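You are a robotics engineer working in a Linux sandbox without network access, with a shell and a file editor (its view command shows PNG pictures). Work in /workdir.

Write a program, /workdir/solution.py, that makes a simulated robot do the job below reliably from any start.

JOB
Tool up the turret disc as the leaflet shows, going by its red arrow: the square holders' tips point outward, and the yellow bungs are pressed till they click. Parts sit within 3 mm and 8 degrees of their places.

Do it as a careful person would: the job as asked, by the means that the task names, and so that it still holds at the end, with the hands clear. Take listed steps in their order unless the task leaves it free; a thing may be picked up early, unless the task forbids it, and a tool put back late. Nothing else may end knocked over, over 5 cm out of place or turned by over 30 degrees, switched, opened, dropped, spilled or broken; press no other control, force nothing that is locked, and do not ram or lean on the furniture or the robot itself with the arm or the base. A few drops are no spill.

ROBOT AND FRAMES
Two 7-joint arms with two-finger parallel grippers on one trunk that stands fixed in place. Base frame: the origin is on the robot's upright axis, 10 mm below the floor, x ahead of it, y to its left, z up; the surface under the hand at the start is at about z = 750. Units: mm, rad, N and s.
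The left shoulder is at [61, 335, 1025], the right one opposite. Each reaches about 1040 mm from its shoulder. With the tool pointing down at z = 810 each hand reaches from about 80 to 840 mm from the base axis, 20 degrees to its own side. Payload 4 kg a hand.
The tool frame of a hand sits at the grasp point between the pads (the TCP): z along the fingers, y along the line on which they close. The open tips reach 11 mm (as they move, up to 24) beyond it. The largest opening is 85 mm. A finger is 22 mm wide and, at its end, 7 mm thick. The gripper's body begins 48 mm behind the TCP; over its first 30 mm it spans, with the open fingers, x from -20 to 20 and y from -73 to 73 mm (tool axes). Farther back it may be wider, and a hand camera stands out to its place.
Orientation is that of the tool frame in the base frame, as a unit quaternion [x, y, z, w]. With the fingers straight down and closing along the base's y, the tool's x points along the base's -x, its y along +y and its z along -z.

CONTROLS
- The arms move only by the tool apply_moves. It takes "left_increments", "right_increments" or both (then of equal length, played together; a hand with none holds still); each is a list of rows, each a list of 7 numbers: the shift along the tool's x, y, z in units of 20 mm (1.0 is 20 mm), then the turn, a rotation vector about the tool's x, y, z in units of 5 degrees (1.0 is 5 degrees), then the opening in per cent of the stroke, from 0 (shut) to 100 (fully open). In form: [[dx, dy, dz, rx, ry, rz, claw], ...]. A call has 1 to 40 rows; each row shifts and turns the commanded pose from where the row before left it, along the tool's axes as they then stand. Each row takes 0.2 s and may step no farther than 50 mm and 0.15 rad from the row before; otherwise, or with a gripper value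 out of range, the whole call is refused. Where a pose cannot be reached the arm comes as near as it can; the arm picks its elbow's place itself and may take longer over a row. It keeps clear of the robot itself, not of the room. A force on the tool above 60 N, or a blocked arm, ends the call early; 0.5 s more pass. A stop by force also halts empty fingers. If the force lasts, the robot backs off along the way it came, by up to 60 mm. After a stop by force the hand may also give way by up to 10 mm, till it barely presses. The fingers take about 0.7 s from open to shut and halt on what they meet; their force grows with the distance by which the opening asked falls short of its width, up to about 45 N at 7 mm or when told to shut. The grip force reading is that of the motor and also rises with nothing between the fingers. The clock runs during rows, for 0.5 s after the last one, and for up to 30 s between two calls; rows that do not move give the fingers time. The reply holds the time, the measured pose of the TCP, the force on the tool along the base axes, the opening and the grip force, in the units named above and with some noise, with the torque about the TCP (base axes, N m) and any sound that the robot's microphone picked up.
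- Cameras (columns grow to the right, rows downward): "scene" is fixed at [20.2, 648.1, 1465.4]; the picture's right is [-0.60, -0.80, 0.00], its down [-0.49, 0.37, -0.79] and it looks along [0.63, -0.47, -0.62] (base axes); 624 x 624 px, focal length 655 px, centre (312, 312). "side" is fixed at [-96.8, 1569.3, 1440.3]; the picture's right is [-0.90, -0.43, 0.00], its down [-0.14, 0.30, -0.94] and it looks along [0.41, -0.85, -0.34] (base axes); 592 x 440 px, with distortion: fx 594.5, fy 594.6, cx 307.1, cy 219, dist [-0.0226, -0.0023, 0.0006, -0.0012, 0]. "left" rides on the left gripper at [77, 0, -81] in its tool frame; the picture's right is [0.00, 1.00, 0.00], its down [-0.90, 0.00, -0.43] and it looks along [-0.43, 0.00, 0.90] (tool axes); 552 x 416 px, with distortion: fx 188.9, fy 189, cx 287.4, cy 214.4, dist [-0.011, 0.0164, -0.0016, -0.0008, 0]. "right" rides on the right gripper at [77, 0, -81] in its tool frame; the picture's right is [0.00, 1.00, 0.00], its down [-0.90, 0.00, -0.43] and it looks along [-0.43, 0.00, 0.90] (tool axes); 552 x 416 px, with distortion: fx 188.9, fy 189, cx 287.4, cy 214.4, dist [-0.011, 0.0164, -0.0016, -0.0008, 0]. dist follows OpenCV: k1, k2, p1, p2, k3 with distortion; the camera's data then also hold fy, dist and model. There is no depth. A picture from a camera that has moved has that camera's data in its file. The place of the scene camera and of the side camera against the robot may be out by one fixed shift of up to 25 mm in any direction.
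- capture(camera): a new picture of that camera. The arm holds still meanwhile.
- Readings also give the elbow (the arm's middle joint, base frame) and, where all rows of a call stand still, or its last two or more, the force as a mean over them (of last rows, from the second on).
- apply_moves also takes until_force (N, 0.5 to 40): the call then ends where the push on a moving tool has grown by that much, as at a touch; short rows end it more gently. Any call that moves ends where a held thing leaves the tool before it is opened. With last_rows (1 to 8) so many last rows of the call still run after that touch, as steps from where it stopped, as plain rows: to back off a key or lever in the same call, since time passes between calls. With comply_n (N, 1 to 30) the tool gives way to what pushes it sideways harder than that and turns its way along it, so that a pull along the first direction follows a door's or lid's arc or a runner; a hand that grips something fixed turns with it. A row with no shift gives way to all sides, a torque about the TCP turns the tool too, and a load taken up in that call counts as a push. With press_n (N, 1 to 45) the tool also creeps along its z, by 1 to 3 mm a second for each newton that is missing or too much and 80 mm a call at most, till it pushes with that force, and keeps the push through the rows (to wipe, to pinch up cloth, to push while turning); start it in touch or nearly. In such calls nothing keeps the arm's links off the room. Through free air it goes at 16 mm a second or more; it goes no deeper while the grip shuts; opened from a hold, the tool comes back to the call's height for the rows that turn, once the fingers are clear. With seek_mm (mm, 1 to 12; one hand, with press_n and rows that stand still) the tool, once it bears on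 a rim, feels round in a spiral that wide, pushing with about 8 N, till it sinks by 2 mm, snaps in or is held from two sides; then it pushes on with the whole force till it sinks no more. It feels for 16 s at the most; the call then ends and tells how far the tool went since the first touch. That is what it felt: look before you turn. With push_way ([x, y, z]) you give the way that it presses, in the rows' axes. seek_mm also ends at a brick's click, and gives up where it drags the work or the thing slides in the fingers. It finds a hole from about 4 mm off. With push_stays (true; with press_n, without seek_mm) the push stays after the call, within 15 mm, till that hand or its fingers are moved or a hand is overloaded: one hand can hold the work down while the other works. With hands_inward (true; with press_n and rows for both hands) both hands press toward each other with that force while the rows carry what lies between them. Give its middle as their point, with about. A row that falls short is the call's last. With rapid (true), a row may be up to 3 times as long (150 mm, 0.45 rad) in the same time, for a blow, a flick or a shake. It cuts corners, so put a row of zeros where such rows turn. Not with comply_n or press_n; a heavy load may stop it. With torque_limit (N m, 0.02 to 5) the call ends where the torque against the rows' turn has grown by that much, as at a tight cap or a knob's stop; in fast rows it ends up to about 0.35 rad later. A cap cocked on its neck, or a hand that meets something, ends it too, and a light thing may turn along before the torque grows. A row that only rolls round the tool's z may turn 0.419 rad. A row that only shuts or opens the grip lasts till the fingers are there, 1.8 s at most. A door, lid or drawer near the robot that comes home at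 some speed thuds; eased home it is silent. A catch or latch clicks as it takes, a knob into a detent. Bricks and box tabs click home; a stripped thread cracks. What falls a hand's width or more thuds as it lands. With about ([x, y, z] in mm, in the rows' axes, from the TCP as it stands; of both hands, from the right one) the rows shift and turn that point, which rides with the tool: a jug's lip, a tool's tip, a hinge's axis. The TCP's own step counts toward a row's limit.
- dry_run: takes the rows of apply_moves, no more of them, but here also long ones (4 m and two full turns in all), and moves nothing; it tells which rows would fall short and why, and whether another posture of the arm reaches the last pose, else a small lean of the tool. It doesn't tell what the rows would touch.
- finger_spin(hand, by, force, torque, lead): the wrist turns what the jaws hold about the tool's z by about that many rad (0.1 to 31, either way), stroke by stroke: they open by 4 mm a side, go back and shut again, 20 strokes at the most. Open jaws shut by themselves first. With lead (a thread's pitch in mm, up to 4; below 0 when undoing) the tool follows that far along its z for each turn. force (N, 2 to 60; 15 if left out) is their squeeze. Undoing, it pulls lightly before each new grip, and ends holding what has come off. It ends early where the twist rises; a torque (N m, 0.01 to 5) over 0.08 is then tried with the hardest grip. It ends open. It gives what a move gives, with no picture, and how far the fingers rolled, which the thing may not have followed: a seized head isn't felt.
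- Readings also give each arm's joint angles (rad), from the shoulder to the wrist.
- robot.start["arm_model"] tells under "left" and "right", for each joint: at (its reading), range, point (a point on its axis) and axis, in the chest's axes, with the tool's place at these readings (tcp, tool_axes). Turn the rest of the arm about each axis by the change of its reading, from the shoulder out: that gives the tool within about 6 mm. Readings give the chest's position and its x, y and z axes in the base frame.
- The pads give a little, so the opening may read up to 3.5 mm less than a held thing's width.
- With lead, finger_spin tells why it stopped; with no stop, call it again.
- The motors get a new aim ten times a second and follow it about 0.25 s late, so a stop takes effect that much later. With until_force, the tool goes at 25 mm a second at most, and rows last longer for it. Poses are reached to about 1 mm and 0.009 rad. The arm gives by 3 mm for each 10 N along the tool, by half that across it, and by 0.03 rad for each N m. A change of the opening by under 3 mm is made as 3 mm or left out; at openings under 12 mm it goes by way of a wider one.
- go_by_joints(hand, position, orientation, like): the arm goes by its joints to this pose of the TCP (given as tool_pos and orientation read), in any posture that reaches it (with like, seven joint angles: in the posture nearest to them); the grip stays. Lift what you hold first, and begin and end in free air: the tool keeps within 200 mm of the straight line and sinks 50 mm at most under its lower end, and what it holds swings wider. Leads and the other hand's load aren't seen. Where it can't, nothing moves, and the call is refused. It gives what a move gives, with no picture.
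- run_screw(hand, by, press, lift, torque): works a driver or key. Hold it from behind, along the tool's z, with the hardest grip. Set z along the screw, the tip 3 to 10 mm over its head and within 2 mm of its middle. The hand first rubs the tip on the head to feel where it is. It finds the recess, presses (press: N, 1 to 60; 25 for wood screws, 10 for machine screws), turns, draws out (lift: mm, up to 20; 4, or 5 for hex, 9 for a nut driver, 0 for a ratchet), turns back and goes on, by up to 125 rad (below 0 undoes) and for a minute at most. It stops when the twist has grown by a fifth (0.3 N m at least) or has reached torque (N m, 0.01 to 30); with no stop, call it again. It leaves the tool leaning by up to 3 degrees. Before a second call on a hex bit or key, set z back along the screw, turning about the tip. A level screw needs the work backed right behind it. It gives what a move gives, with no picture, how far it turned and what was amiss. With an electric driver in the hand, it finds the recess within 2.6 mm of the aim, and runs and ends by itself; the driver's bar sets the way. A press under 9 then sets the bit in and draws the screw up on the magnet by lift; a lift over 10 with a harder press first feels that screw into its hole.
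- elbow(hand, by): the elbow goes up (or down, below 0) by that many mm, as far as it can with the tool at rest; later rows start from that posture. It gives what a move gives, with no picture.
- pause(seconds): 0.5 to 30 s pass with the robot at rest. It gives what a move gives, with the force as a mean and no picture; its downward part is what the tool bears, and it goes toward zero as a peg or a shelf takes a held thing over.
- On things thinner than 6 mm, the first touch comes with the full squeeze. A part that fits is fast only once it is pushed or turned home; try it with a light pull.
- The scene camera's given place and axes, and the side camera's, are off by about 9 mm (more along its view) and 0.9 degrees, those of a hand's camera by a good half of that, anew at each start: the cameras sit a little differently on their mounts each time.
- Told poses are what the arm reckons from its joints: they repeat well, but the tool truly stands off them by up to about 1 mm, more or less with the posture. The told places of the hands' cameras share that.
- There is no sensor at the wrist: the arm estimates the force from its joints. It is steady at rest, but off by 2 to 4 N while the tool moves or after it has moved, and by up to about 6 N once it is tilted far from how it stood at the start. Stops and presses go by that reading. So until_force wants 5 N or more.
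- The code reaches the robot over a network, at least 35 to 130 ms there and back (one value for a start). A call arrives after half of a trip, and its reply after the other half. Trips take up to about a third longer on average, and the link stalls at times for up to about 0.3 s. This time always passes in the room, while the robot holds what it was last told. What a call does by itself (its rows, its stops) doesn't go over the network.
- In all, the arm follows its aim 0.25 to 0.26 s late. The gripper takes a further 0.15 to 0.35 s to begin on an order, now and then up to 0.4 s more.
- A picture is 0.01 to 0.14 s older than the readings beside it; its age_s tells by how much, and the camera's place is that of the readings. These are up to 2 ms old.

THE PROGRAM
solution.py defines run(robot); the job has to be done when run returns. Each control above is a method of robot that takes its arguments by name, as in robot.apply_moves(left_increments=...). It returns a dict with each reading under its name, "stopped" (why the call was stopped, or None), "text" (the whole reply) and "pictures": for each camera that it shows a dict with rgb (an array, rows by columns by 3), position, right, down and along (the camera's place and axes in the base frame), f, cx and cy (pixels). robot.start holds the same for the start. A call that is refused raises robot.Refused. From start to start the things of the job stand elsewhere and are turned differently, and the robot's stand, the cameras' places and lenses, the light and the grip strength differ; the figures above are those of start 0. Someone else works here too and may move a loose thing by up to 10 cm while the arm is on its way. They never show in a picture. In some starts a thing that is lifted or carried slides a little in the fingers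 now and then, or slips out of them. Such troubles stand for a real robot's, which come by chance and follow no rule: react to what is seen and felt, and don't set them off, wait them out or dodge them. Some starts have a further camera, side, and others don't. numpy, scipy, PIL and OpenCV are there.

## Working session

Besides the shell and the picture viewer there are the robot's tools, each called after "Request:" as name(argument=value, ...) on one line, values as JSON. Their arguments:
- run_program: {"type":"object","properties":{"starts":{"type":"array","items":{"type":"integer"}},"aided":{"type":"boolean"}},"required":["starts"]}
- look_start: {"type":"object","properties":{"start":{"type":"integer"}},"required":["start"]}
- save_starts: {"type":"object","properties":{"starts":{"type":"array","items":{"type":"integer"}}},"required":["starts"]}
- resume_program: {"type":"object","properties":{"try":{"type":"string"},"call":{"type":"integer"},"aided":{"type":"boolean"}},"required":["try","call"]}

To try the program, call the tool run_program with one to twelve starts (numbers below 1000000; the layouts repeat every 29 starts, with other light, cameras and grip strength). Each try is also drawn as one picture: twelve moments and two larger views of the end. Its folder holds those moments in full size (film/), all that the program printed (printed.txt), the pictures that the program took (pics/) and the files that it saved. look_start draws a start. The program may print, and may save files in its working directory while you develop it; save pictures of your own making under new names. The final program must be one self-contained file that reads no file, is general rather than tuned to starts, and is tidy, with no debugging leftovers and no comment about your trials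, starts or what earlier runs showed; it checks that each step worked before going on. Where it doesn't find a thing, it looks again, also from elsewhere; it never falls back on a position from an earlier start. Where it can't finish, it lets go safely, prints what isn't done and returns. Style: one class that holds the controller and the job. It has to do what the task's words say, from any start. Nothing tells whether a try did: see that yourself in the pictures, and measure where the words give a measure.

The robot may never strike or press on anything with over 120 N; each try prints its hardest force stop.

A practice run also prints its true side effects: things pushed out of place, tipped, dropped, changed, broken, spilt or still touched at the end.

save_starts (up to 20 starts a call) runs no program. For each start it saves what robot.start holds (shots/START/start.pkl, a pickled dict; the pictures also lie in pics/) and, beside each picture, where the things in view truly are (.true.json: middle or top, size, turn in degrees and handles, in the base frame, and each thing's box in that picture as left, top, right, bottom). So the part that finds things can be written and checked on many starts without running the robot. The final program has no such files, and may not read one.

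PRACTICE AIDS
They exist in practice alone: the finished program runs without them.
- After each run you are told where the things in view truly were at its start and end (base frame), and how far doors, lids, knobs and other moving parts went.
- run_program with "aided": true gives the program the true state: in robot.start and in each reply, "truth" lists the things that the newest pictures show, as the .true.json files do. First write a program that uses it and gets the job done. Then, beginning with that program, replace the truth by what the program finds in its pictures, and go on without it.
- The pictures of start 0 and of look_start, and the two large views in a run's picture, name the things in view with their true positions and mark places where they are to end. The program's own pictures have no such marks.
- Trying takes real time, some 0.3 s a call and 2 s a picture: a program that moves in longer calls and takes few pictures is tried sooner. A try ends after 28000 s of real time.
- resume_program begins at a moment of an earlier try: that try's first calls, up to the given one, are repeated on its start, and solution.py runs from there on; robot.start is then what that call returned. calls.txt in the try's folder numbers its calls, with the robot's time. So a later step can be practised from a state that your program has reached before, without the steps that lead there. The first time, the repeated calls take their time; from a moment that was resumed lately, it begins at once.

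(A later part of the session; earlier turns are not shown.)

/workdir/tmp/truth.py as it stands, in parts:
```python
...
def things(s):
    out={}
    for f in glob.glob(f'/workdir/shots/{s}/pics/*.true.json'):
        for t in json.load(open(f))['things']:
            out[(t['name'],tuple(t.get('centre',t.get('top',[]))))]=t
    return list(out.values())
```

```bash
cd /workdir && for f in collect.py logwrap.py dev.py t4.py run4.sh mont.py t2.py; do echo "### $f"; cat tmp/$f; done; ls -la runs/009_start0 runs/008_start11 shots/0 shots/0/* pics
```

```text
### collect.py

    def travel(self, hand, goal, opening=None):
        other = HANDS[hand == "left"]
        if other not in self.parked:
            side = 1 if other == "left" else -1
            spot = self.arm[other].shoulder + 400 * bearing(0.7 * side) - 25 * UP
            self.drive(other, self.route(other, self.hold(other, spot, -UP, 0.0), 0, 45))
            self.raise_elbow(other)
        self.parked = {other}
        r = self.drive(hand, self.route(hand, goal, 0, 45), opening=opening)
        miss = inverse(goal) @ self.tool(hand)
        odd = [k for k in r if "leant" in k or "short" in k]
        if r["stopped"] or odd or np.linalg.norm(miss[:3, 3]) > 4:
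            print(hand, r["t"], goal[:3, 3].round(), "miss", np.linalg.norm(miss[:3, 3]).round(1), r["stopped"], odd)
        self.raise_elbow(hand)

    def work(self):
        self.parked, self.discs = set(), {}
        first = self.find_disc()
        for hand in (first, HANDS[first == "left"]):
            if np.linalg.norm((self.disc[:3, 3] - self.arm[hand].shoulder)[:2]) < 880 and self.calibrate(hand):
                self.disc = self.discs[first]
        stops = [(165 - 225 * (k % 2), y, 130 + 35 * (k % 2)) for k, y in enumerate(range(-450, 451, 75))]
        plan = []
        for spot in carry(self.disc, np.array(stops, float)):
            hand = min(self.discs, key=lambda h: np.linalg.norm(spot - self.arm[h].shoulder))
            plan.append((hand, spot))
        for hand, spot in sorted(plan, key=lambda p: p[0] != hand):
            lean = np.interp(np.linalg.norm((spot - self.arm[hand].shoulder)[:2]), (330, 600), (0, 0.35))
            goal = self.hold(hand, spot, lean * self.outward(hand, spot) - UP, 0.0)
            if not self.reachable(hand, goal):
                goal = self.hold(hand, spot + 60 * self.outward(hand, spot), -UP, 0.0)
            if self.reachable(hand, goal) and goal[2, 2] < -0.5:
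                self.travel(hand, goal)
                self.look(hand)
            else:
                print("skip", hand, spot.round())


def run(robot):
    robot = Logged(robot)
    try:
        TurretJob(robot).work()
    finally:
        robot.save()
### logwrap.py


class Logged:
    def __init__(self, robot):
        self.inner, self.Refused, self.start, self.log = robot, robot.Refused, robot.start, []
        self.log.append(("start", {}, self.pack(robot.start)))
    def pack(self, reply):
        out = dict(reply)
        out["pictures"] = {c: {k: v for k, v in p.items() if k != "rgb"} for c, p in reply.get("pictures", {}).items()}
        return out
    def __getattr__(self, name):
        def call(**kw):
            try:
                reply = getattr(self.inner, name)(**kw)
            except self.Refused as e:
                self.log.append((name, kw, ("refused", str(e)))); raise
            self.log.append((name, kw, self.pack(reply)))
            return reply
        return call
    def save(self):
        import pickle
        pickle.dump(self.log, open("log.pkl", "wb"))
### dev.py
import glob,sys,pickle,types,numpy as np,cv2,time
sys.path.insert(0,'/workdir/tmp')
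np.set_printoptions(precision=2,suppress=True,linewidth=180)
def source(): return ''.join(open(f).read() for f in sorted(glob.glob('/workdir/src/*.py')))
def load():
    open('/workdir/tmp/built.py','w').write(source())
    import built; return built
def job_for(M,s):
    st=pickle.load(open(f'/workdir/shots/{s}/start.pkl','rb'))
    return M.TurretJob(types.SimpleNamespace(start=st,Refused=ValueError)),st
import re,os,json
from truth import things
NAMES={'roughing holder':'red holder','finishing holder':'blue holder','round holder':'round holder','reducing sleeve':'sleeve','coated drill':'drill','countersink':'countersink','reamer':'reamer','station bung':'bung','drill block':'drill block','short nylon block':'short block','long nylon block':'long block','turret leaflet':'leaflet'}
def surveys():
    out={}
    for d in sorted(glob.glob('/workdir/runs/00[89]_start*')): out[int(d.split('start')[1])]=d
    return out
def rgb(f): return cv2.imread(f)[...,::-1]
def dataset(M,d,upto=None):
    """job with calibration, and the views of a logged run"""
    L=pickle.load(open(d+'/log.pkl','rb'))
    st=L[0][2]
    for c,p in st['pictures'].items(): p['rgb']=rgb(f'{d}/pics/000_{c}.png')
    job=M.TurretJob(types.SimpleNamespace(start=st,Refused=ValueError))
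    job.discs={}
    for line in open(d+'/printed.txt'):
        if line.startswith('cal '):
            v=[float(x) for x in re.findall(r'-?\d+\.?\d*(?:e-?\d+)?',line)]
            h=line.split()[1]; job.mount[h]=M.pose(v[5:8],v[8:11]); job.discs[h]=M.pose(v[1:4],[0,0,v[4]])
            if job.disc is None: job.disc=job.discs[h]
    files=sorted(glob.glob(d+'/pics/*.png'),key=lambda f:int(os.path.basename(f).split('_')[0]))
    files=[f for f in files if not os.path.basename(f).startswith('000')]
    views=[];k=0
    for n,(name,kw,r) in enumerate(L[1:upto],1):
        if isinstance(r,tuple): continue
        if name=='capture':
            c=kw['camera']; p=dict(r['pictures'][c]); f=files[k]; k+=1
            assert c in f,(f,c)
            p['rgb']=rgb(f); v=job.view_of(c,p); v.file=f; v.call=n; views.append(v)
        else: job.state.update(r)
    return job,views
def true_things(M,s,bench=None):
    out=[]
    for t in things(s%29 if s>39 else s):
        k=NAMES.get(t['name'])
        if k is None or k not in M.SHAPES or 'centre' not in t: continue
        c=np.array(t['centre']); yaw=np.radians(t['yaw']); h=M.SHAPES[k].height
        if 'block' in k and abs(t['size'][2]-h)>2 or t['tilt']>5: 
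            out.append((k,None,t)); continue
        P=M.pose([c[0],c[1],t['foot_top_z'][0]],[0,0,yaw])
        if k in('red holder','blue holder'): P=P@M.pose([-11.5,0,0])
        out.append((k,P,t))
    return out
def draw(M,job,v,items,scale=1,centre=None,r=60,colour=(255,0,255)):
    im=np.uint8(v.rgb[...,::-1]); o=np.zeros(2)
    if centre is not None:
        c=job.project(v,np.array(centre)).round().astype(int); o=c-r
        im=cv2.warpAffine(im,np.float32([[1,0,-o[0]],[0,1,-o[1]]]),(2*r,2*r))
    im=cv2.resize(im,None,fx=scale,fy=scale,interpolation=cv2.INTER_CUBIC)
    for k,P in items:
        e=M.outline(M.SHAPES[k],M.carry(M.inverse(P),v.eye[None,:3,3])[0])
        for p in (job.project(v,M.carry(P,e.points))-o+0.5)*scale-0.5:
            if np.abs(p).max()<5000: cv2.circle(im,(int(round(p[0])),int(round(p[1]))),1 if scale>1.5 else 0,colour,-1)
    return im
### t4.py
import dev,numpy as np,sys,time,cv2
from mont import mont
M=dev.load(); R=M.Record
S=dev.surveys(); import collections; stats=collections.defaultdict(list)
for s in ([int(a) for a in sys.argv[1:]] or S):
    job,views=dev.dataset(M,S[s]); t0=time.time()
    known=[R(kind='disc',pose=job.disc)]
    job.screen(views,known); job.map_bench(views); t1=time.time()
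    big=list(M.BLOCKS)+['leaflet']
    f1=[]; known.append(job.find_leaflet(views)); job.screen(views,known); known+=job.find_blocks(views,known); ch=known[1:]; t2=time.time()
    job.screen(views,known)
    f2=job.candidates(sorted(set(M.PARTS)),views,known,job.top); parts=job.choose(f2,M.PARTS,0.05); t3=time.time()
    T=dev.true_things(M,s); msg=[]
    for th in ch+parts:
        c=M.carry(th.pose,np.array([[0,0,M.SHAPES[th.kind].height/2]]))[0]
        c=M.carry(th.pose,(M.SHAPES[th.kind].corners.min(0)+M.SHAPES[th.kind].corners.max(0))[None]/2)[0]
        e=[np.array(t['centre'])-c for k,P,t in T if k==th.kind]
        e=min(e,key=np.linalg.norm) if e else np.full(3,np.nan)
        rival=max([o.score for o in f1+f2 if o.kind==th.kind and not any(job.overlap(o,p) for p in ch+parts if p.kind==o.kind)]+[0])
        
        stats[th.kind].append((th.score,rival,np.linalg.norm(e[:2]),e[2]))
        if np.linalg.norm(e)>3.5 or rival>0.8*th.score or th.score<0.3: msg.append(f"{th.kind[:4]}{'B' if 'block' in th.kind else ''} {th.score:.2f}/{rival:.2f} {np.linalg.norm(e[:2]):.1f}{' !!z%.0f'%e[2] if abs(e[2])>3 else ''}{' ##' if np.linalg.norm(e)>4 else ''}")
    print(s,len(ch),len(parts),'t %.1f %.1f %.1f'%(t1-t0,t2-t1,t3-t2),'; '.join(sorted(msg)),flush=True)
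if len(sys.argv)==2:
    mont([dev.draw(M,job,v,[(t.kind,t.pose) for t in known+parts]) for v in views[-13:-7]],'/workdir/tmp/a.png',3,1)
else:
    for k,v in stats.items(): print(k.ljust(14),'score',np.percentile(np.array(v)[:,0],[0,10,50]),'rival',np.percentile(np.array(v)[:,1],[50,100]),'xy',np.nanpercentile(np.array(v)[:,2],[50,90]),'z',np.nanpercentile(np.array(v)[:,3],[10,50,90]))
### run4.sh
cd /workdir/tmp; export OMP_NUM_THREADS=1 OPENBLAS_NUM_THREADS=1; (python -W ignore t4.py 0 1 2 3 4 6 7 9 > o1.txt 2>&1 &  sleep 2; python -W ignore t4.py 11 14 15 18 19 23 26 28 > o2.txt 2>&1; wait); cat o1.txt o2.txt
### mont.py
import sys,cv2,numpy as np
def mont(files,out,cols=3,scale=1.0):
    ims=[cv2.imread(f) if isinstance(f,str) else f for f in files]
    ims=[cv2.resize(i,None,fx=scale,fy=scale,interpolation=cv2.INTER_CUBIC) for i in ims]
    h=max(i.shape[0] for i in ims); w=max(i.shape[1] for i in ims)
    rows=(len(ims)+cols-1)//cols
    M=np.zeros((rows*h,cols*w,3),np.uint8)
    for k,i in enumerate(ims):
        r,c=divmod(k,cols); M[r*h:r*h+i.shape[0],c*w:c*w+i.shape[1]]=i
    cv2.imwrite(out,M)
if __name__=='__main__':
    mont(sys.argv[4:],sys.argv[1],int(sys.argv[2]),float(sys.argv[3]))
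### t2.py
import dev,numpy as np,sys,time
from mont import mont
t=time.time(); M=dev.load(); print(time.time()-t,{k:(len(f.skin),len(f.edges)) for k,f in M.SHAPES.items()})
ims=[]
S=dev.surveys()
data=[(s,)+dev.dataset(M,S[s]) for s in (3,18,19,28)]
for kind in sys.argv[1].split(','):
    c=[]
    for s,job,views in data:
        for k,P,t in dev.true_things(M,s):
            if k!=kind or P is None: continue
            core=M.carry(P,np.array([[0,0,M.SHAPES[k].height/2]]))[0]
            for v in views:
                d=core-v.eye[:3,3]; px=job.project(v,core)
                if job.sample(v.open,px[None]+[[0,0],[25,25],[-25,25],[25,-25],[-25,-25]]).all():
                    c.append((np.linalg.norm(d)/(0.4+np.hypot(d[0],d[1])/np.linalg.norm(d)),s,job,v,k,P,core))
    c.sort(key=lambda x:x[0])
    for _,s,job,v,k,P,core in c[:5]: ims.append(dev.draw(M,job,v,[(k,P)],3,core,56))
mont(ims,'/workdir/tmp/a.png',5,1)
-rw-r--r-- 1 agent agent 3332737 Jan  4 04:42 shots/0/start.pkl

pics:
total 8
drwxr-xr-x 2 agent agent 4096 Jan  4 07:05 .
drwxr-xr-x 8 agent agent 4096 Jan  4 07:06 ..

runs/008_start11:
total 1192
drwxr-xr-x  2 agent agent    4096 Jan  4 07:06 .
drwxr-xr-x 24 agent agent    4096 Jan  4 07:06 ..
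-rw-r--r--  1 agent agent     888 Jan  1  1970 calls.txt
-rw-r--r--  1 agent agent 1082958 Jan  1  1970 film.png
-rw-r--r--  1 agent agent   91230 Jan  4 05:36 log.pkl
-rw-r--r--  1 agent agent     105 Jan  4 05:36 printed.txt
-rw-r--r--  1 agent agent   23505 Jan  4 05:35 solution.py

runs/009_start0:
total 1244
drwxr-xr-x  2 agent agent    4096 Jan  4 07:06 .
drwxr-xr-x 24 agent agent    4096 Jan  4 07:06 ..
-rw-r--r--  1 agent agent    1269 Jan  1  1970 calls.txt
-rw-r--r--  1 agent agent 1097698 Jan  1  1970 film.png
-rw-r--r--  1 agent agent  127002 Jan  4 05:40 log.pkl
-rw-r--r--  1 agent agent     222 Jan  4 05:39 printed.txt
-rw-r--r--  1 agent agent   24596 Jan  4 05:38 solution.py

shots/0:
total 3268
drwxr-xr-x  3 agent agent    4096 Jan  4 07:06 .
drwxr-xr-x 42 agent agent    4096 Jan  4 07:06 ..
drwxr-xr-x  2 agent agent    4096 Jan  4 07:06 pics
-rw-r--r--  1 agent agent 3332737 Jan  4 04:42 start.pkl

shots/0/pics:
total 1440
drwxr-xr-x 2 agent agent   4096 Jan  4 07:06 .
drwxr-xr-x 3 agent agent   4096 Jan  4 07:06 ..
-rw-r--r-- 1 agent agent    271 Jan  1  1970 000_left.json
-rw-r--r-- 1 agent agent 280313 Jan  1  1970 000_left.png
-rw-r--r-- 1 agent agent   2756 Jan  1  1970 000_left.true.json
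-rw-r--r-- 1 agent agent    273 Jan  1  1970 000_right.json
-rw-r--r-- 1 agent agent 301576 Jan  1  1970 000_right.png
-rw-r--r-- 1 agent agent   2785 Jan  1  1970 000_right.true.json
-rw-r--r-- 1 agent agent    196 Jan  1  1970 000_scene.json
-rw-r--r-- 1 agent agent 531655 Jan  1  1970 000_scene.png
-rw-r--r-- 1 agent agent   2783 Jan  1  1970 000_scene.true.json
-rw-r--r-- 1 agent agent    278 Jan  1  1970 000_side.json
-rw-r--r-- 1 agent agent 314439 Jan  1  1970 000_side.png
-rw-r--r-- 1 agent agent   2785 Jan  1  1970 000_side.true.json
```

View /workdir/runs/009_start0/film.png

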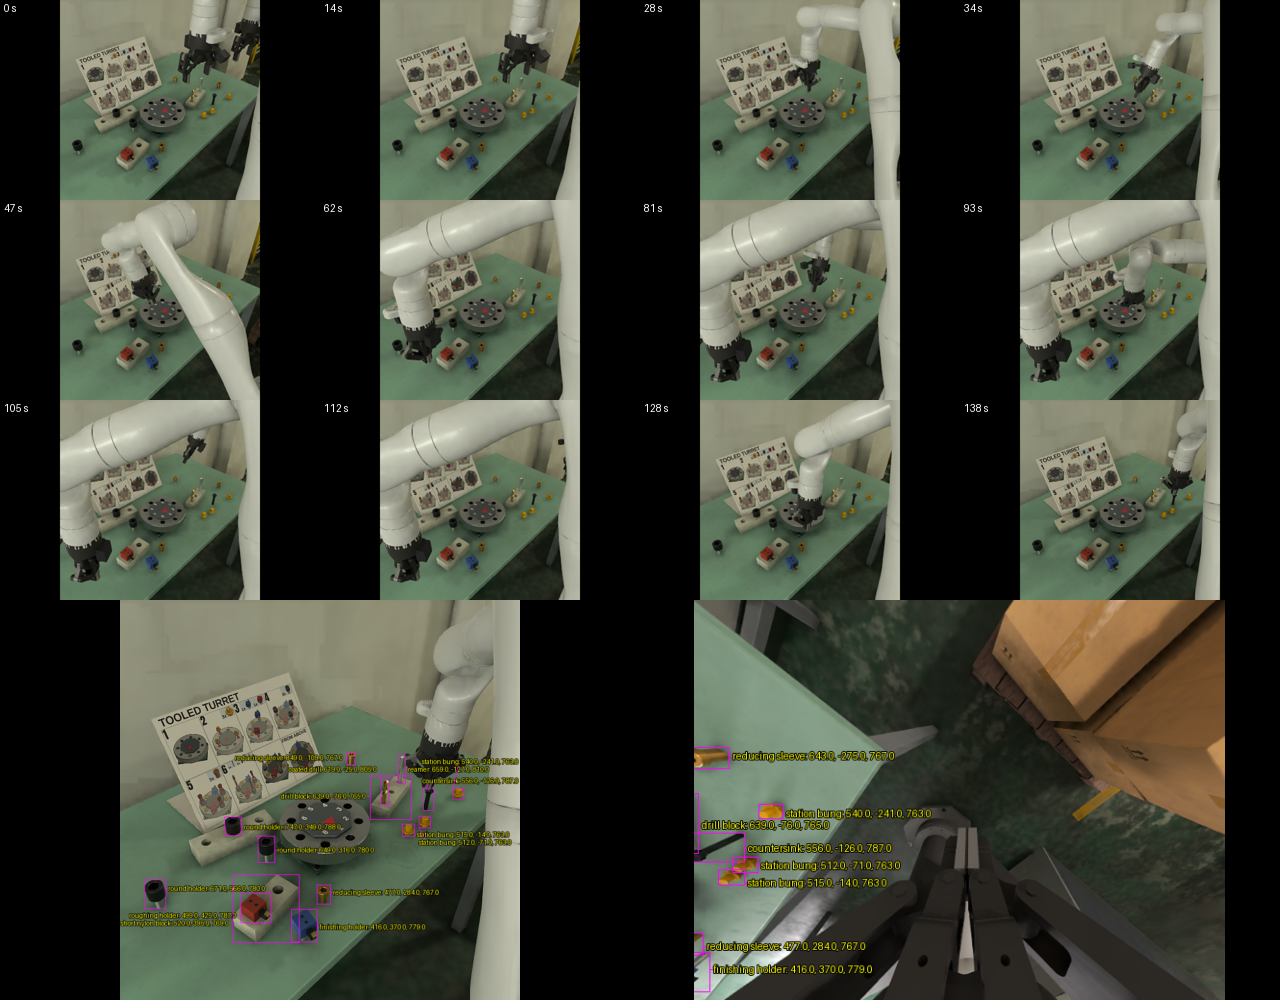

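```bash
cd /workdir && cat tmp/truth.py; python - <<'E'
import sys; sys.path.insert(0,'tmp')
from truth import things
import numpy as np
for t in things(0): print(t)
for s in range(29):
    odd=[(t['name'],t['tilt'],t['size']) for t in things(s) if t.get('tilt',0)>5 and 'leaflet' not in t['name']]
    print(s,len(things(s)),odd)
E
```

```text
import json,glob,pickle,numpy as np
def things(s):
    out={}
    for f in glob.glob(f'/workdir/shots/{s}/pics/*.true.json'):
        for t in json.load(open(f))['things']:
            out[(t['name'],tuple(t.get('centre',t.get('top',[]))))]=t
    return list(out.values())
{'name': 'roughing holder', 'centre': [499.0, 425.0, 787.0], 'size': [59.0, 36.0, 58.0], 'yaw': -164.0, 'tilt': 0, 'foot_top_z': [758.0, 816.0], 'box': [379, 190, 402, 218]}
{'name': 'finishing holder', 'centre': [416.0, 370.0, 779.0], 'size': [59.0, 36.0, 58.0], 'yaw': 176.0, 'tilt': 0, 'foot_top_z': [750.0, 808.0], 'box': [357, 149, 382, 179]}
{'name': 'round holder', 'centre': [671.0, 566.0, 780.0], 'size': [36.0, 36.0, 60.0], 'yaw': 60.0, 'tilt': 0, 'foot_top_z': [750.0, 810.0], 'box': [413, 247, 437, 269]}
{'name': 'reducing sleeve', 'centre': [477.0, 284.0, 767.0], 'size': [27.0, 27.0, 34.0], 'yaw': 85.0, 'tilt': 0, 'foot_top_z': [750.0, 784.0], 'box': [320, 182, 332, 196]}
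{'name': 'coated drill', 'centre': [619.0, -25.0, 805.0], 'size': [12.0, 12.0, 100.0], 'yaw': -68.0, 'tilt': 0, 'foot_top_z': [755.0, 854.0], 'box': [190, 239, 207, 261]}
{'name': 'round holder', 'centre': [747.0, 349.0, 788.0], 'size': [36.0, 36.0, 60.0], 'yaw': -91.0, 'tilt': 0, 'foot_top_z': [758.0, 818.0], 'box': [335, 275, 350, 292]}
{'name': 'reducing sleeve', 'centre': [643.0, -275.0, 767.0], 'size': [27.0, 27.0, 34.0], 'yaw': -24.0, 'tilt': 0, 'foot_top_z': [750.0, 784.0], 'box': [107, 240, 126, 255]}
{'name': 'countersink', 'centre': [556.0, -126.0, 787.0], 'size': [23.0, 23.0, 74.0], 'yaw': -69.0, 'tilt': 0, 'foot_top_z': [750.0, 824.0], 'box': [145, 213, 168, 232]}
{'name': 'round holder', 'centre': [649.0, 316.0, 780.0], 'size': [36.0, 36.0, 60.0], 'yaw': 20.0, 'tilt': 0, 'foot_top_z': [750.0, 810.0], 'box': [326, 241, 342, 263]}
{'name': 'reducing sleeve', 'centre': [849.0, -109.0, 767.0], 'size': [27.0, 27.0, 34.0], 'yaw': -147.0, 'tilt': 0, 'foot_top_z': [750.0, 784.0]}
{'name': 'reamer', 'centre': [659.0, -127.0, 810.0], 'size': [16.0, 16.0, 110.0], 'yaw': -68.0, 'tilt': 0, 'foot_top_z': [755.0, 865.0], 'box': [147, 252, 173, 279]}
{'name': 'station bung', 'centre': [515.0, -14.0, 763.0], 'size': [30.0, 30.0, 27.0], 'yaw': -77.0, 'tilt': 0, 'foot_top_z': [750.0, 777.0], 'box': [197, 196, 209, 209]}
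{'name': 'station bung', 'centre': [512.0, -71.0, 763.0], 'size': [30.0, 30.0, 27.0], 'yaw': -71.0, 'tilt': 0, 'foot_top_z': [750.0, 777.0], 'box': [174, 196, 187, 207]}
{'name': 'station bung', 'centre': [540.0, -241.0, 763.0], 'size': [30.0, 30.0, 27.0], 'yaw': -155.0, 'tilt': 0, 'foot_top_z': [750.0, 777.0], 'box': [108, 207, 124, 217]}
{'name': 'drill block', 'centre': [639.0, -76.0, 765.0], 'size': [159.0, 50.0, 30.0], 'yaw': -68.0, 'tilt': 0, 'foot_top_z': [750.0, 780.0], 'box': [158, 226, 221, 263]}
{'name': 'short nylon block', 'centre': [520.0, 395.0, 769.0], 'size': [132.0, 60.0, 38.0], 'yaw': -74.0, 'tilt': 0, 'foot_top_z': [750.0, 788.0], 'box': [338, 183, 401, 225]}
0 16 []
1 16 []
2 16 []
3 16 []
4 16 []
5 16 []
6 16 []
7 16 []
8 16 []
9 16 []
10 16 [('short nylon block', 90, [132.0, 60.0, 38.0])]
11 16 []
12 16 []
13 16 [('long nylon block', 180, [202.0, 60.0, 38.0])]
14 16 [('short nylon block', 90, [132.0, 60.0, 38.0])]
15 16 []
16 15 []
17 16 []
18 16 []
19 16 []
20 16 []
21 16 []
22 16 [('short nylon block', 180, [132.0, 60.0, 38.0])]
23 16 []
24 16 []
25 16 []
26 16 [('short nylon block', 90, [132.0, 60.0, 38.0])]
27 16 []
28 16 [('long nylon block', 90, [202.0, 60.0, 38.0])]
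```

```bash
cd /workdir && cat tmp/hand.py; python - <<'E'
import sys; sys.path.insert(0,'tmp')
from truth import things
import numpy as np
for s in range(40):
    odd=[(t['name'],t['tilt'],t['foot_top_z']) for t in things(s) if t.get('tilt',0)>5 and 'leaflet' not in t['name']]
    if odd: print(s,odd)
print(set(t['name'] for s in range(40) for t in things(s)))
for s in (0,29,1,30):
    print(s,sorted((t['name'][:5],t['centre']) for t in things(s) if 'centre' in t)[:5])
E
cat runs/006_start0/calls.txt | head -40; cat runs/006_start0/printed.txt | cut -c1-250 | head -30
```

```text
import sys; sys.path.insert(0,'tmp')
from geo import *
cl=pickle.load(open('tmp/x.pkl','rb'))[7:]
S4=pickle.load(open('runs/004_start0/shots.pkl','rb')); S6=pickle.load(open('runs/006_start0/shots.pkl','rb'))
def tip(w): return np.sqrt(57.15**2-(w/2-5.4)**2)-32.5
def secs(w):
    h=w/2;t=tip(w)
    return [[(t,h,h+7,11),(t-6,h,h+13,11),(t-38,h,h+16,11)],[(t-36,h+1,h+20,13),(t-45,h+1,h+31,19),(-78,5,60+w*.15,19)]]
out=[]
for p,w in [(S4[15],85),(S4[19],42.5),(S6[11],0)]:
    q=dict(p); q.update(position=np.array([77,0,-81.]),right=[0,1,0],down=[-.9026,0,-.4304],along=[-.4304,0,.9026]); q=corr(q,cl)
    im=cv2.resize((255*(p['rgb'][:,:,::-1]/255.)**.5).astype(np.uint8),None,fx=2,fy=2,interpolation=cv2.INTER_CUBIC)
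    for sg in(1,-1):
        for link in secs(w):
            for a,b in zip(link,link[1:]):
                P=[(sx*s[3],sg*y,s[0]) for s in(a,b) for y in s[1:3] for sx in(1,-1)]
                c=(np.array(P)-q['position'])@Rc(q).T; u=c[:,:2]/c[:,2:]*q['f']+[q['cx'],q['cy']]
                cv2.polylines(im,[cv2.convexHull((u*2+.5).astype(np.int32))],True,(0,0,255))
    out.append(im[440:])
cv2.imwrite('tmp/a.png',np.vstack(out))
10 [('short nylon block', 90, [748.0, 880.0])]
13 [('long nylon block', 180, [736.0, 774.0])]
14 [('short nylon block', 90, [734.0, 865.0])]
22 [('short nylon block', 180, [731.0, 769.0])]
26 [('short nylon block', 90, [734.0, 866.0])]
28 [('long nylon block', 90, [744.0, 804.0])]
39 [('short nylon block', 90, [748.0, 880.0])]
{'roughing holder', 'turret leaflet', 'coated drill', 'finishing holder', 'long nylon block', 'short nylon block', 'drill block', 'reducing sleeve', 'station bung', 'countersink', 'reamer', 'round holder'}
0 [('coate', [619.0, -25.0, 805.0]), ('count', [556.0, -126.0, 787.0]), ('drill', [639.0, -76.0, 765.0]), ('finis', [416.0, 370.0, 779.0]), ('reame', [659.0, -127.0, 810.0])]
29 [('coate', [619.0, -25.0, 805.0]), ('count', [556.0, -126.0, 787.0]), ('drill', [639.0, -76.0, 765.0]), ('finis', [416.0, 370.0, 779.0]), ('reame', [659.0, -127.0, 810.0])]
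1 [('coate', [629.0, -531.0, 786.0]), ('count', [524.0, -724.0, 769.0]), ('drill', [582.0, -560.0, 747.0]), ('finis', [480.0, -199.0, 761.0]), ('reame', [536.0, -589.0, 792.0])]
30 [('coate', [629.0, -531.0, 786.0]), ('count', [524.0, -724.0, 769.0]), ('drill', [582.0, -560.0, 747.0]), ('finis', [480.0, -199.0, 761.0]), ('reame', [536.0, -589.0, 792.0])]
1 3.0 s apply_moves
2 5.6 s apply_moves
3 8.2 s apply_moves
4 10.8 s apply_moves
5 12.9 s apply_moves
6 14.5 s apply_moves
7 14.6 s capture
8 16.2 s apply_moves
9 16.2 s capture
10 18.4 s apply_moves
11 18.5 s capture
12 20.5 s apply_moves
13 20.6 s capture
14 22.4 s apply_moves
15 24.4 s apply_moves
16 24.4 s capture
17 26.3 s apply_moves
18 27.5 s apply_moves
19 28.6 s apply_moves
20 30.7 s apply_moves
21 31.9 s apply_moves
22 33.0 s apply_moves
23 35.1 s apply_moves
24 36.3 s apply_moves
25 37.5 s apply_moves
26 39.7 s apply_moves
27 40.9 s apply_moves
28 42.1 s apply_moves
29 43.9 s apply_moves
30 45.1 s apply_moves
31 46.2 s apply_moves
32 53.3 s apply_moves
33 53.4 s capture
34 55.0 s apply_moves
35 56.8 s apply_moves
36 56.8 s capture
37 58.4 s apply_moves
38 61.8 s apply_moves
39 63.4 s apply_moves
40 63.5 s capture
pre t 14.5 z 825.9 err [-0.2  0.6 -0.6] [0. 2. 0.] F [-0.3, 0.2, -0.8] w 34.0  
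at t 16.2 z 785.9 err [ 0.   0.1 -0.6] [0. 2. 0.] F [0.3, -0.7, -2.1] w 34.0  
bung grip t 18.4 z 787.2 err [ 0.6 -0.2  0.7] [0. 0. 0.] F [-0.3, -0.5, 1.6] w 15.6  
lift t 20.5 z 949.3 err [-0.1  0.1 -0.7] [0. 2. 0.] F [0.6, -0.6, -0.9] w 15.6  
bung hover (0, 0) t 24.4 z 857.1 err [-0.4  0.   0.2] [0. 2. 0.] F [0.2, -1.2, -1.3] w 15.6  
   down, want 841.9 t 26.3 z 849.4 err [ 0.3 -0.2  9.5] [0. 2. 0.] F [-0.2, -2.2, 0.6] w 15.6 stopped in row 6 (left hand): the force on the tool changed  {'stopped in row 6 (left hand)': "the force on the tool changed by as much as was asked; the co
bung hover (1, 0) t 28.6 z 857.2 err [0.1 0.2 0.3] [-2. -2.  0.] F [-2.0, -0.5, -0.9] w 15.6  
   down, want 841.9 t 30.7 z 849.0 err [-0.9 -0.2  9.1] [-2. -2.  0.] F [-1.6, -1.8, -0.9] w 15.6 stopped in row 7 (left hand): the force on the tool changed  {'stopped in row 7 (left hand)': "the force on the tool changed by as much as was asked; th
bung hover (0, -1) t 33.0 z 857.3 err [1.2 0.8 0.4] [ 4. -0.  2.] F [-1.9, -0.4, -1.8] w 15.6  
   down, want 841.9 t 35.1 z 848.8 err [0.3 0.5 8.9] [ 4. -0.  2.] F [0.1, -0.1, -1.0] w 15.6 stopped in row 7 (left hand): the force on the tool changed  {'stopped in row 7 (left hand)': "the force on the tool changed by as much as was asked; the co
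bung hover (-2, 0) t 37.5 z 857.3 err [-0.  -0.2  0.4] [ 4. -0.  0.] F [0.6, 1.3, -0.5] w 15.6  
   down, want 841.9 t 39.7 z 848.8 err [ 0.7 -0.4  8.9] [-0. -4.  0.] F [0.0, -0.2, -1.0] w 15.6 stopped in row 7 (left hand): the force on the tool changed  {'stopped in row 7 (left hand)': "the force on the tool changed by as much as was asked; the
bung hover (0, 2) t 42.1 z 857.1 err [-0.2  0.2  0.2] [-2.  6.  0.] F [-1.2, -0.2, -2.1] w 15.6  
   down, want 841.9 t 43.9 z 849.5 err [-0.9 -2.   9.6] [-6.  6. -2.] F [1.5, -3.2, -3.9] w 15.6 stopped in row 6 (left hand): the force on the tool changed  {'stopped in row 6 (left hand)': "the force on the tool changed by as much as was asked; the
bung hover (0, 0) t 46.2 z 856.4 err [0.5 2.2 2.5] [ 6. -6. -2.] F [-0.3, -1.1, -0.5] w 15.6  
   seek, want 841.9 t 53.3 z 843.9 err [ -0.8  -0.6 -10. ] [  2. -10.   0.] F [-0.4, 0.6, -0.5] w 15.6 stopped in row 3 (left hand): it sank and bears again, or is {'the left tool went since the first touch': [-1.7, -2.5, -9.2], 'heard': 'snap', 'sto

heard: snap
stopped in row 3 (left hand): it sank and bears again, or is held from two sides; the commanded pose is now the measured one
open t 55.0 z 844.0 err [ 0.3 -0.4  0.1] [ 4. -2.  2.] F [-1.0, -1.7, 1.8] w 25.5  
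up t 56.8 z 883.4 err [ 0.5  0.  -0.5] [ 4. -4.  0.] F [-1.6, -1.7, -1.1] w 25.5  
pre t 63.4 z 845.9 err [0.  0.8 0.9] [ 4. -4.  0.] F [-0.9, -0.1, -0.9] w 55.7  
at t 65.1 z 806.1 err [-0.1  0.6  1.1] [ 4. -2.  0.] F [-0.3, -1.6, -2.2] w 55.7  
round grip t 67.7 z 806.4 err [0.1 0.4 1.4] [ 4. -4.  0.] F [0.2, -0.6, -2.0] w 19.6  
lift t 69.6 z 950.5 err [-0.2 -0.2  0.5] [ 6. -2.  0.] F [-0.4, -1.9, -3.7] w 19.6  
round hover (0, 0) t 74.4 z 875.2 err [-0.2 -0.5 -0.2] [ 6. -4.  0.] F [0.2, -1.5, -1.9] w 0.0  
   down, want 844.4 t 77.9 z 841.8 err [-0.4 -0.1 -0.6] [ 4. -4.  0.] F [0.3, -0.8, -2.2] w 0.0  
round hover (1, 0) t 80.8 z 874.6 err [-0.1 -0.4 -0.8] [ 6. -4.  0.] F [-2.2, 0.0, -2.5] w 0.0  
   down, want 844.4 t 84.2 z 840.7 err [ 0.3  0.1 -1.7] [ 4. -4.  0.] F [-1.8, -0.7, -1.5] w 0.0  
round hover (-1, 0) t 87.2 z 873.8 err [ 0.3 -0.7 -1.6] [ 4. -4.  0.] F [0.1, -1.0, -2.0] w 0.0  
```

Request:
save_starts(starts=[57,86,115,144,173,202,42,71,100,129,158,187,43,72,101,130,55,84,113,142])

```text
shots/57: start.pkl, pics/000_scene.true.json, pics/000_right.true.json, pics/000_left.true.json, pics/000_side.true.json
shots/86: start.pkl, pics/000_scene.true.json, pics/000_right.true.json, pics/000_left.true.json, pics/000_side.true.json
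shots/115: start.pkl, pics/000_scene.true.json, pics/000_right.true.json, pics/000_left.true.json, pics/000_side.true.json
shots/144: start.pkl, pics/000_scene.true.json, pics/000_right.true.json, pics/000_left.true.json, pics/000_side.true.json
shots/173: start.pkl, pics/000_scene.true.json, pics/000_right.true.json, pics/000_left.true.json, pics/000_side.true.json
shots/202: start.pkl, pics/000_scene.true.json, pics/000_right.true.json, pics/000_left.true.json, pics/000_side.true.json
shots/42: start.pkl, pics/000_scene.true.json, pics/000_right.true.json, pics/000_left.true.json, pics/000_side.true.json
shots/71: start.pkl, pics/000_scene.true.json, pics/000_right.true.json, pics/000_left.true.json, pics/000_side.true.json
shots/100: start.pkl, pics/000_scene.true.json, pics/000_right.true.json, pics/000_left.true.json, pics/000_side.true.json
shots/129: start.pkl, pics/000_scene.true.json, pics/000_right.true.json, pics/000_left.true.json, pics/000_side.true.json
shots/158: start.pkl, pics/000_scene.true.json, pics/000_right.true.json, pics/000_left.true.json, pics/000_side.true.json
shots/187: start.pkl, pics/000_scene.true.json, pics/000_right.true.json, pics/000_left.true.json, pics/000_side.true.json
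shots/43: start.pkl, pics/000_scene.true.json, pics/000_right.true.json, pics/000_left.true.json, pics/000_side.true.json
shots/72: start.pkl, pics/000_scene.true.json, pics/000_right.true.json, pics/000_left.true.json, pics/000_side.true.json
shots/101: start.pkl, pics/000_scene.true.json, pics/000_right.true.json, pics/000_left.true.json, pics/000_side.true.json
shots/130: start.pkl, pics/000_scene.true.json, pics/000_right.true.json, pics/000_left.true.json, pics/000_side.true.json
shots/55: start.pkl, pics/000_scene.true.json, pics/000_right.true.json, pics/000_left.true.json, pics/000_side.true.json
shots/84: start.pkl, pics/000_scene.true.json, pics/000_right.true.json, pics/000_left.true.json, pics/000_side.true.json
shots/113: start.pkl, pics/000_scene.true.json, pics/000_right.true.json, pics/000_left.true.json, pics/000_side.true.json
shots/142: start.pkl, pics/000_scene.true.json, pics/000_right.true.json, pics/000_left.true.json, pics/000_side.true.json
```

```bash
cd /workdir && python - <<'E'
import sys; sys.path.insert(0,'tmp')
from truth import things
import numpy as np
for s in [57, 86, 115, 144, 173, 202, 42, 71, 100, 129, 158, 187, 43, 72, 101, 130, 55, 84, 113, 142]:
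    odd=[(t['name'],t['tilt'],t['foot_top_z']) for t in things(s) if t.get('tilt',0)>5 and 'leaflet' not in t['name']]
    a=sorted((t['name'][:5],t['centre']) for t in things(s) if 'centre' in t); b=sorted((t['name'][:5],t['centre']) for t in things(s%29) if 'centre' in t)
    print(s,s%29,odd,sum(x in b for x in a),len(a))
E
rm -rf shots/{57,86,115,144,173,202,42,71,100,129,158,187,43,72,101,130,55,84,113,142}; df -h . | tail -1
```

```text
57 28 [('long nylon block', 90, [744.0, 804.0])] 16 16
86 28 [('long nylon block', 90, [744.0, 804.0])] 16 16
115 28 [('long nylon block', 90, [744.0, 804.0])] 16 16
144 28 [] 15 15
173 28 [] 15 15
202 28 [('long nylon block', 90, [744.0, 804.0])] 16 16
42 13 [] 15 16
71 13 [] 15 16
100 13 [('long nylon block', 180, [736.0, 774.0])] 16 16
129 13 [] 15 16
158 13 [] 15 16
187 13 [] 15 16
43 14 [('short nylon block', 90, [734.0, 865.0])] 16 16
72 14 [('short nylon block', 90, [734.0, 865.0])] 16 16
101 14 [('short nylon block', 90, [734.0, 865.0])] 13 16
130 14 [('short nylon block', 90, [734.0, 865.0])] 13 16
55 26 [('short nylon block', 90, [734.0, 866.0])] 16 16
84 26 [('short nylon block', 90, [734.0, 866.0])] 16 16
113 26 [('short nylon block', 90, [734.0, 866.0])] 6 16
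142 26 [('short nylon block', 90, [734.0, 866.0])] 6 16
/dev/vda        252G  1.8G   80G   3% /
```

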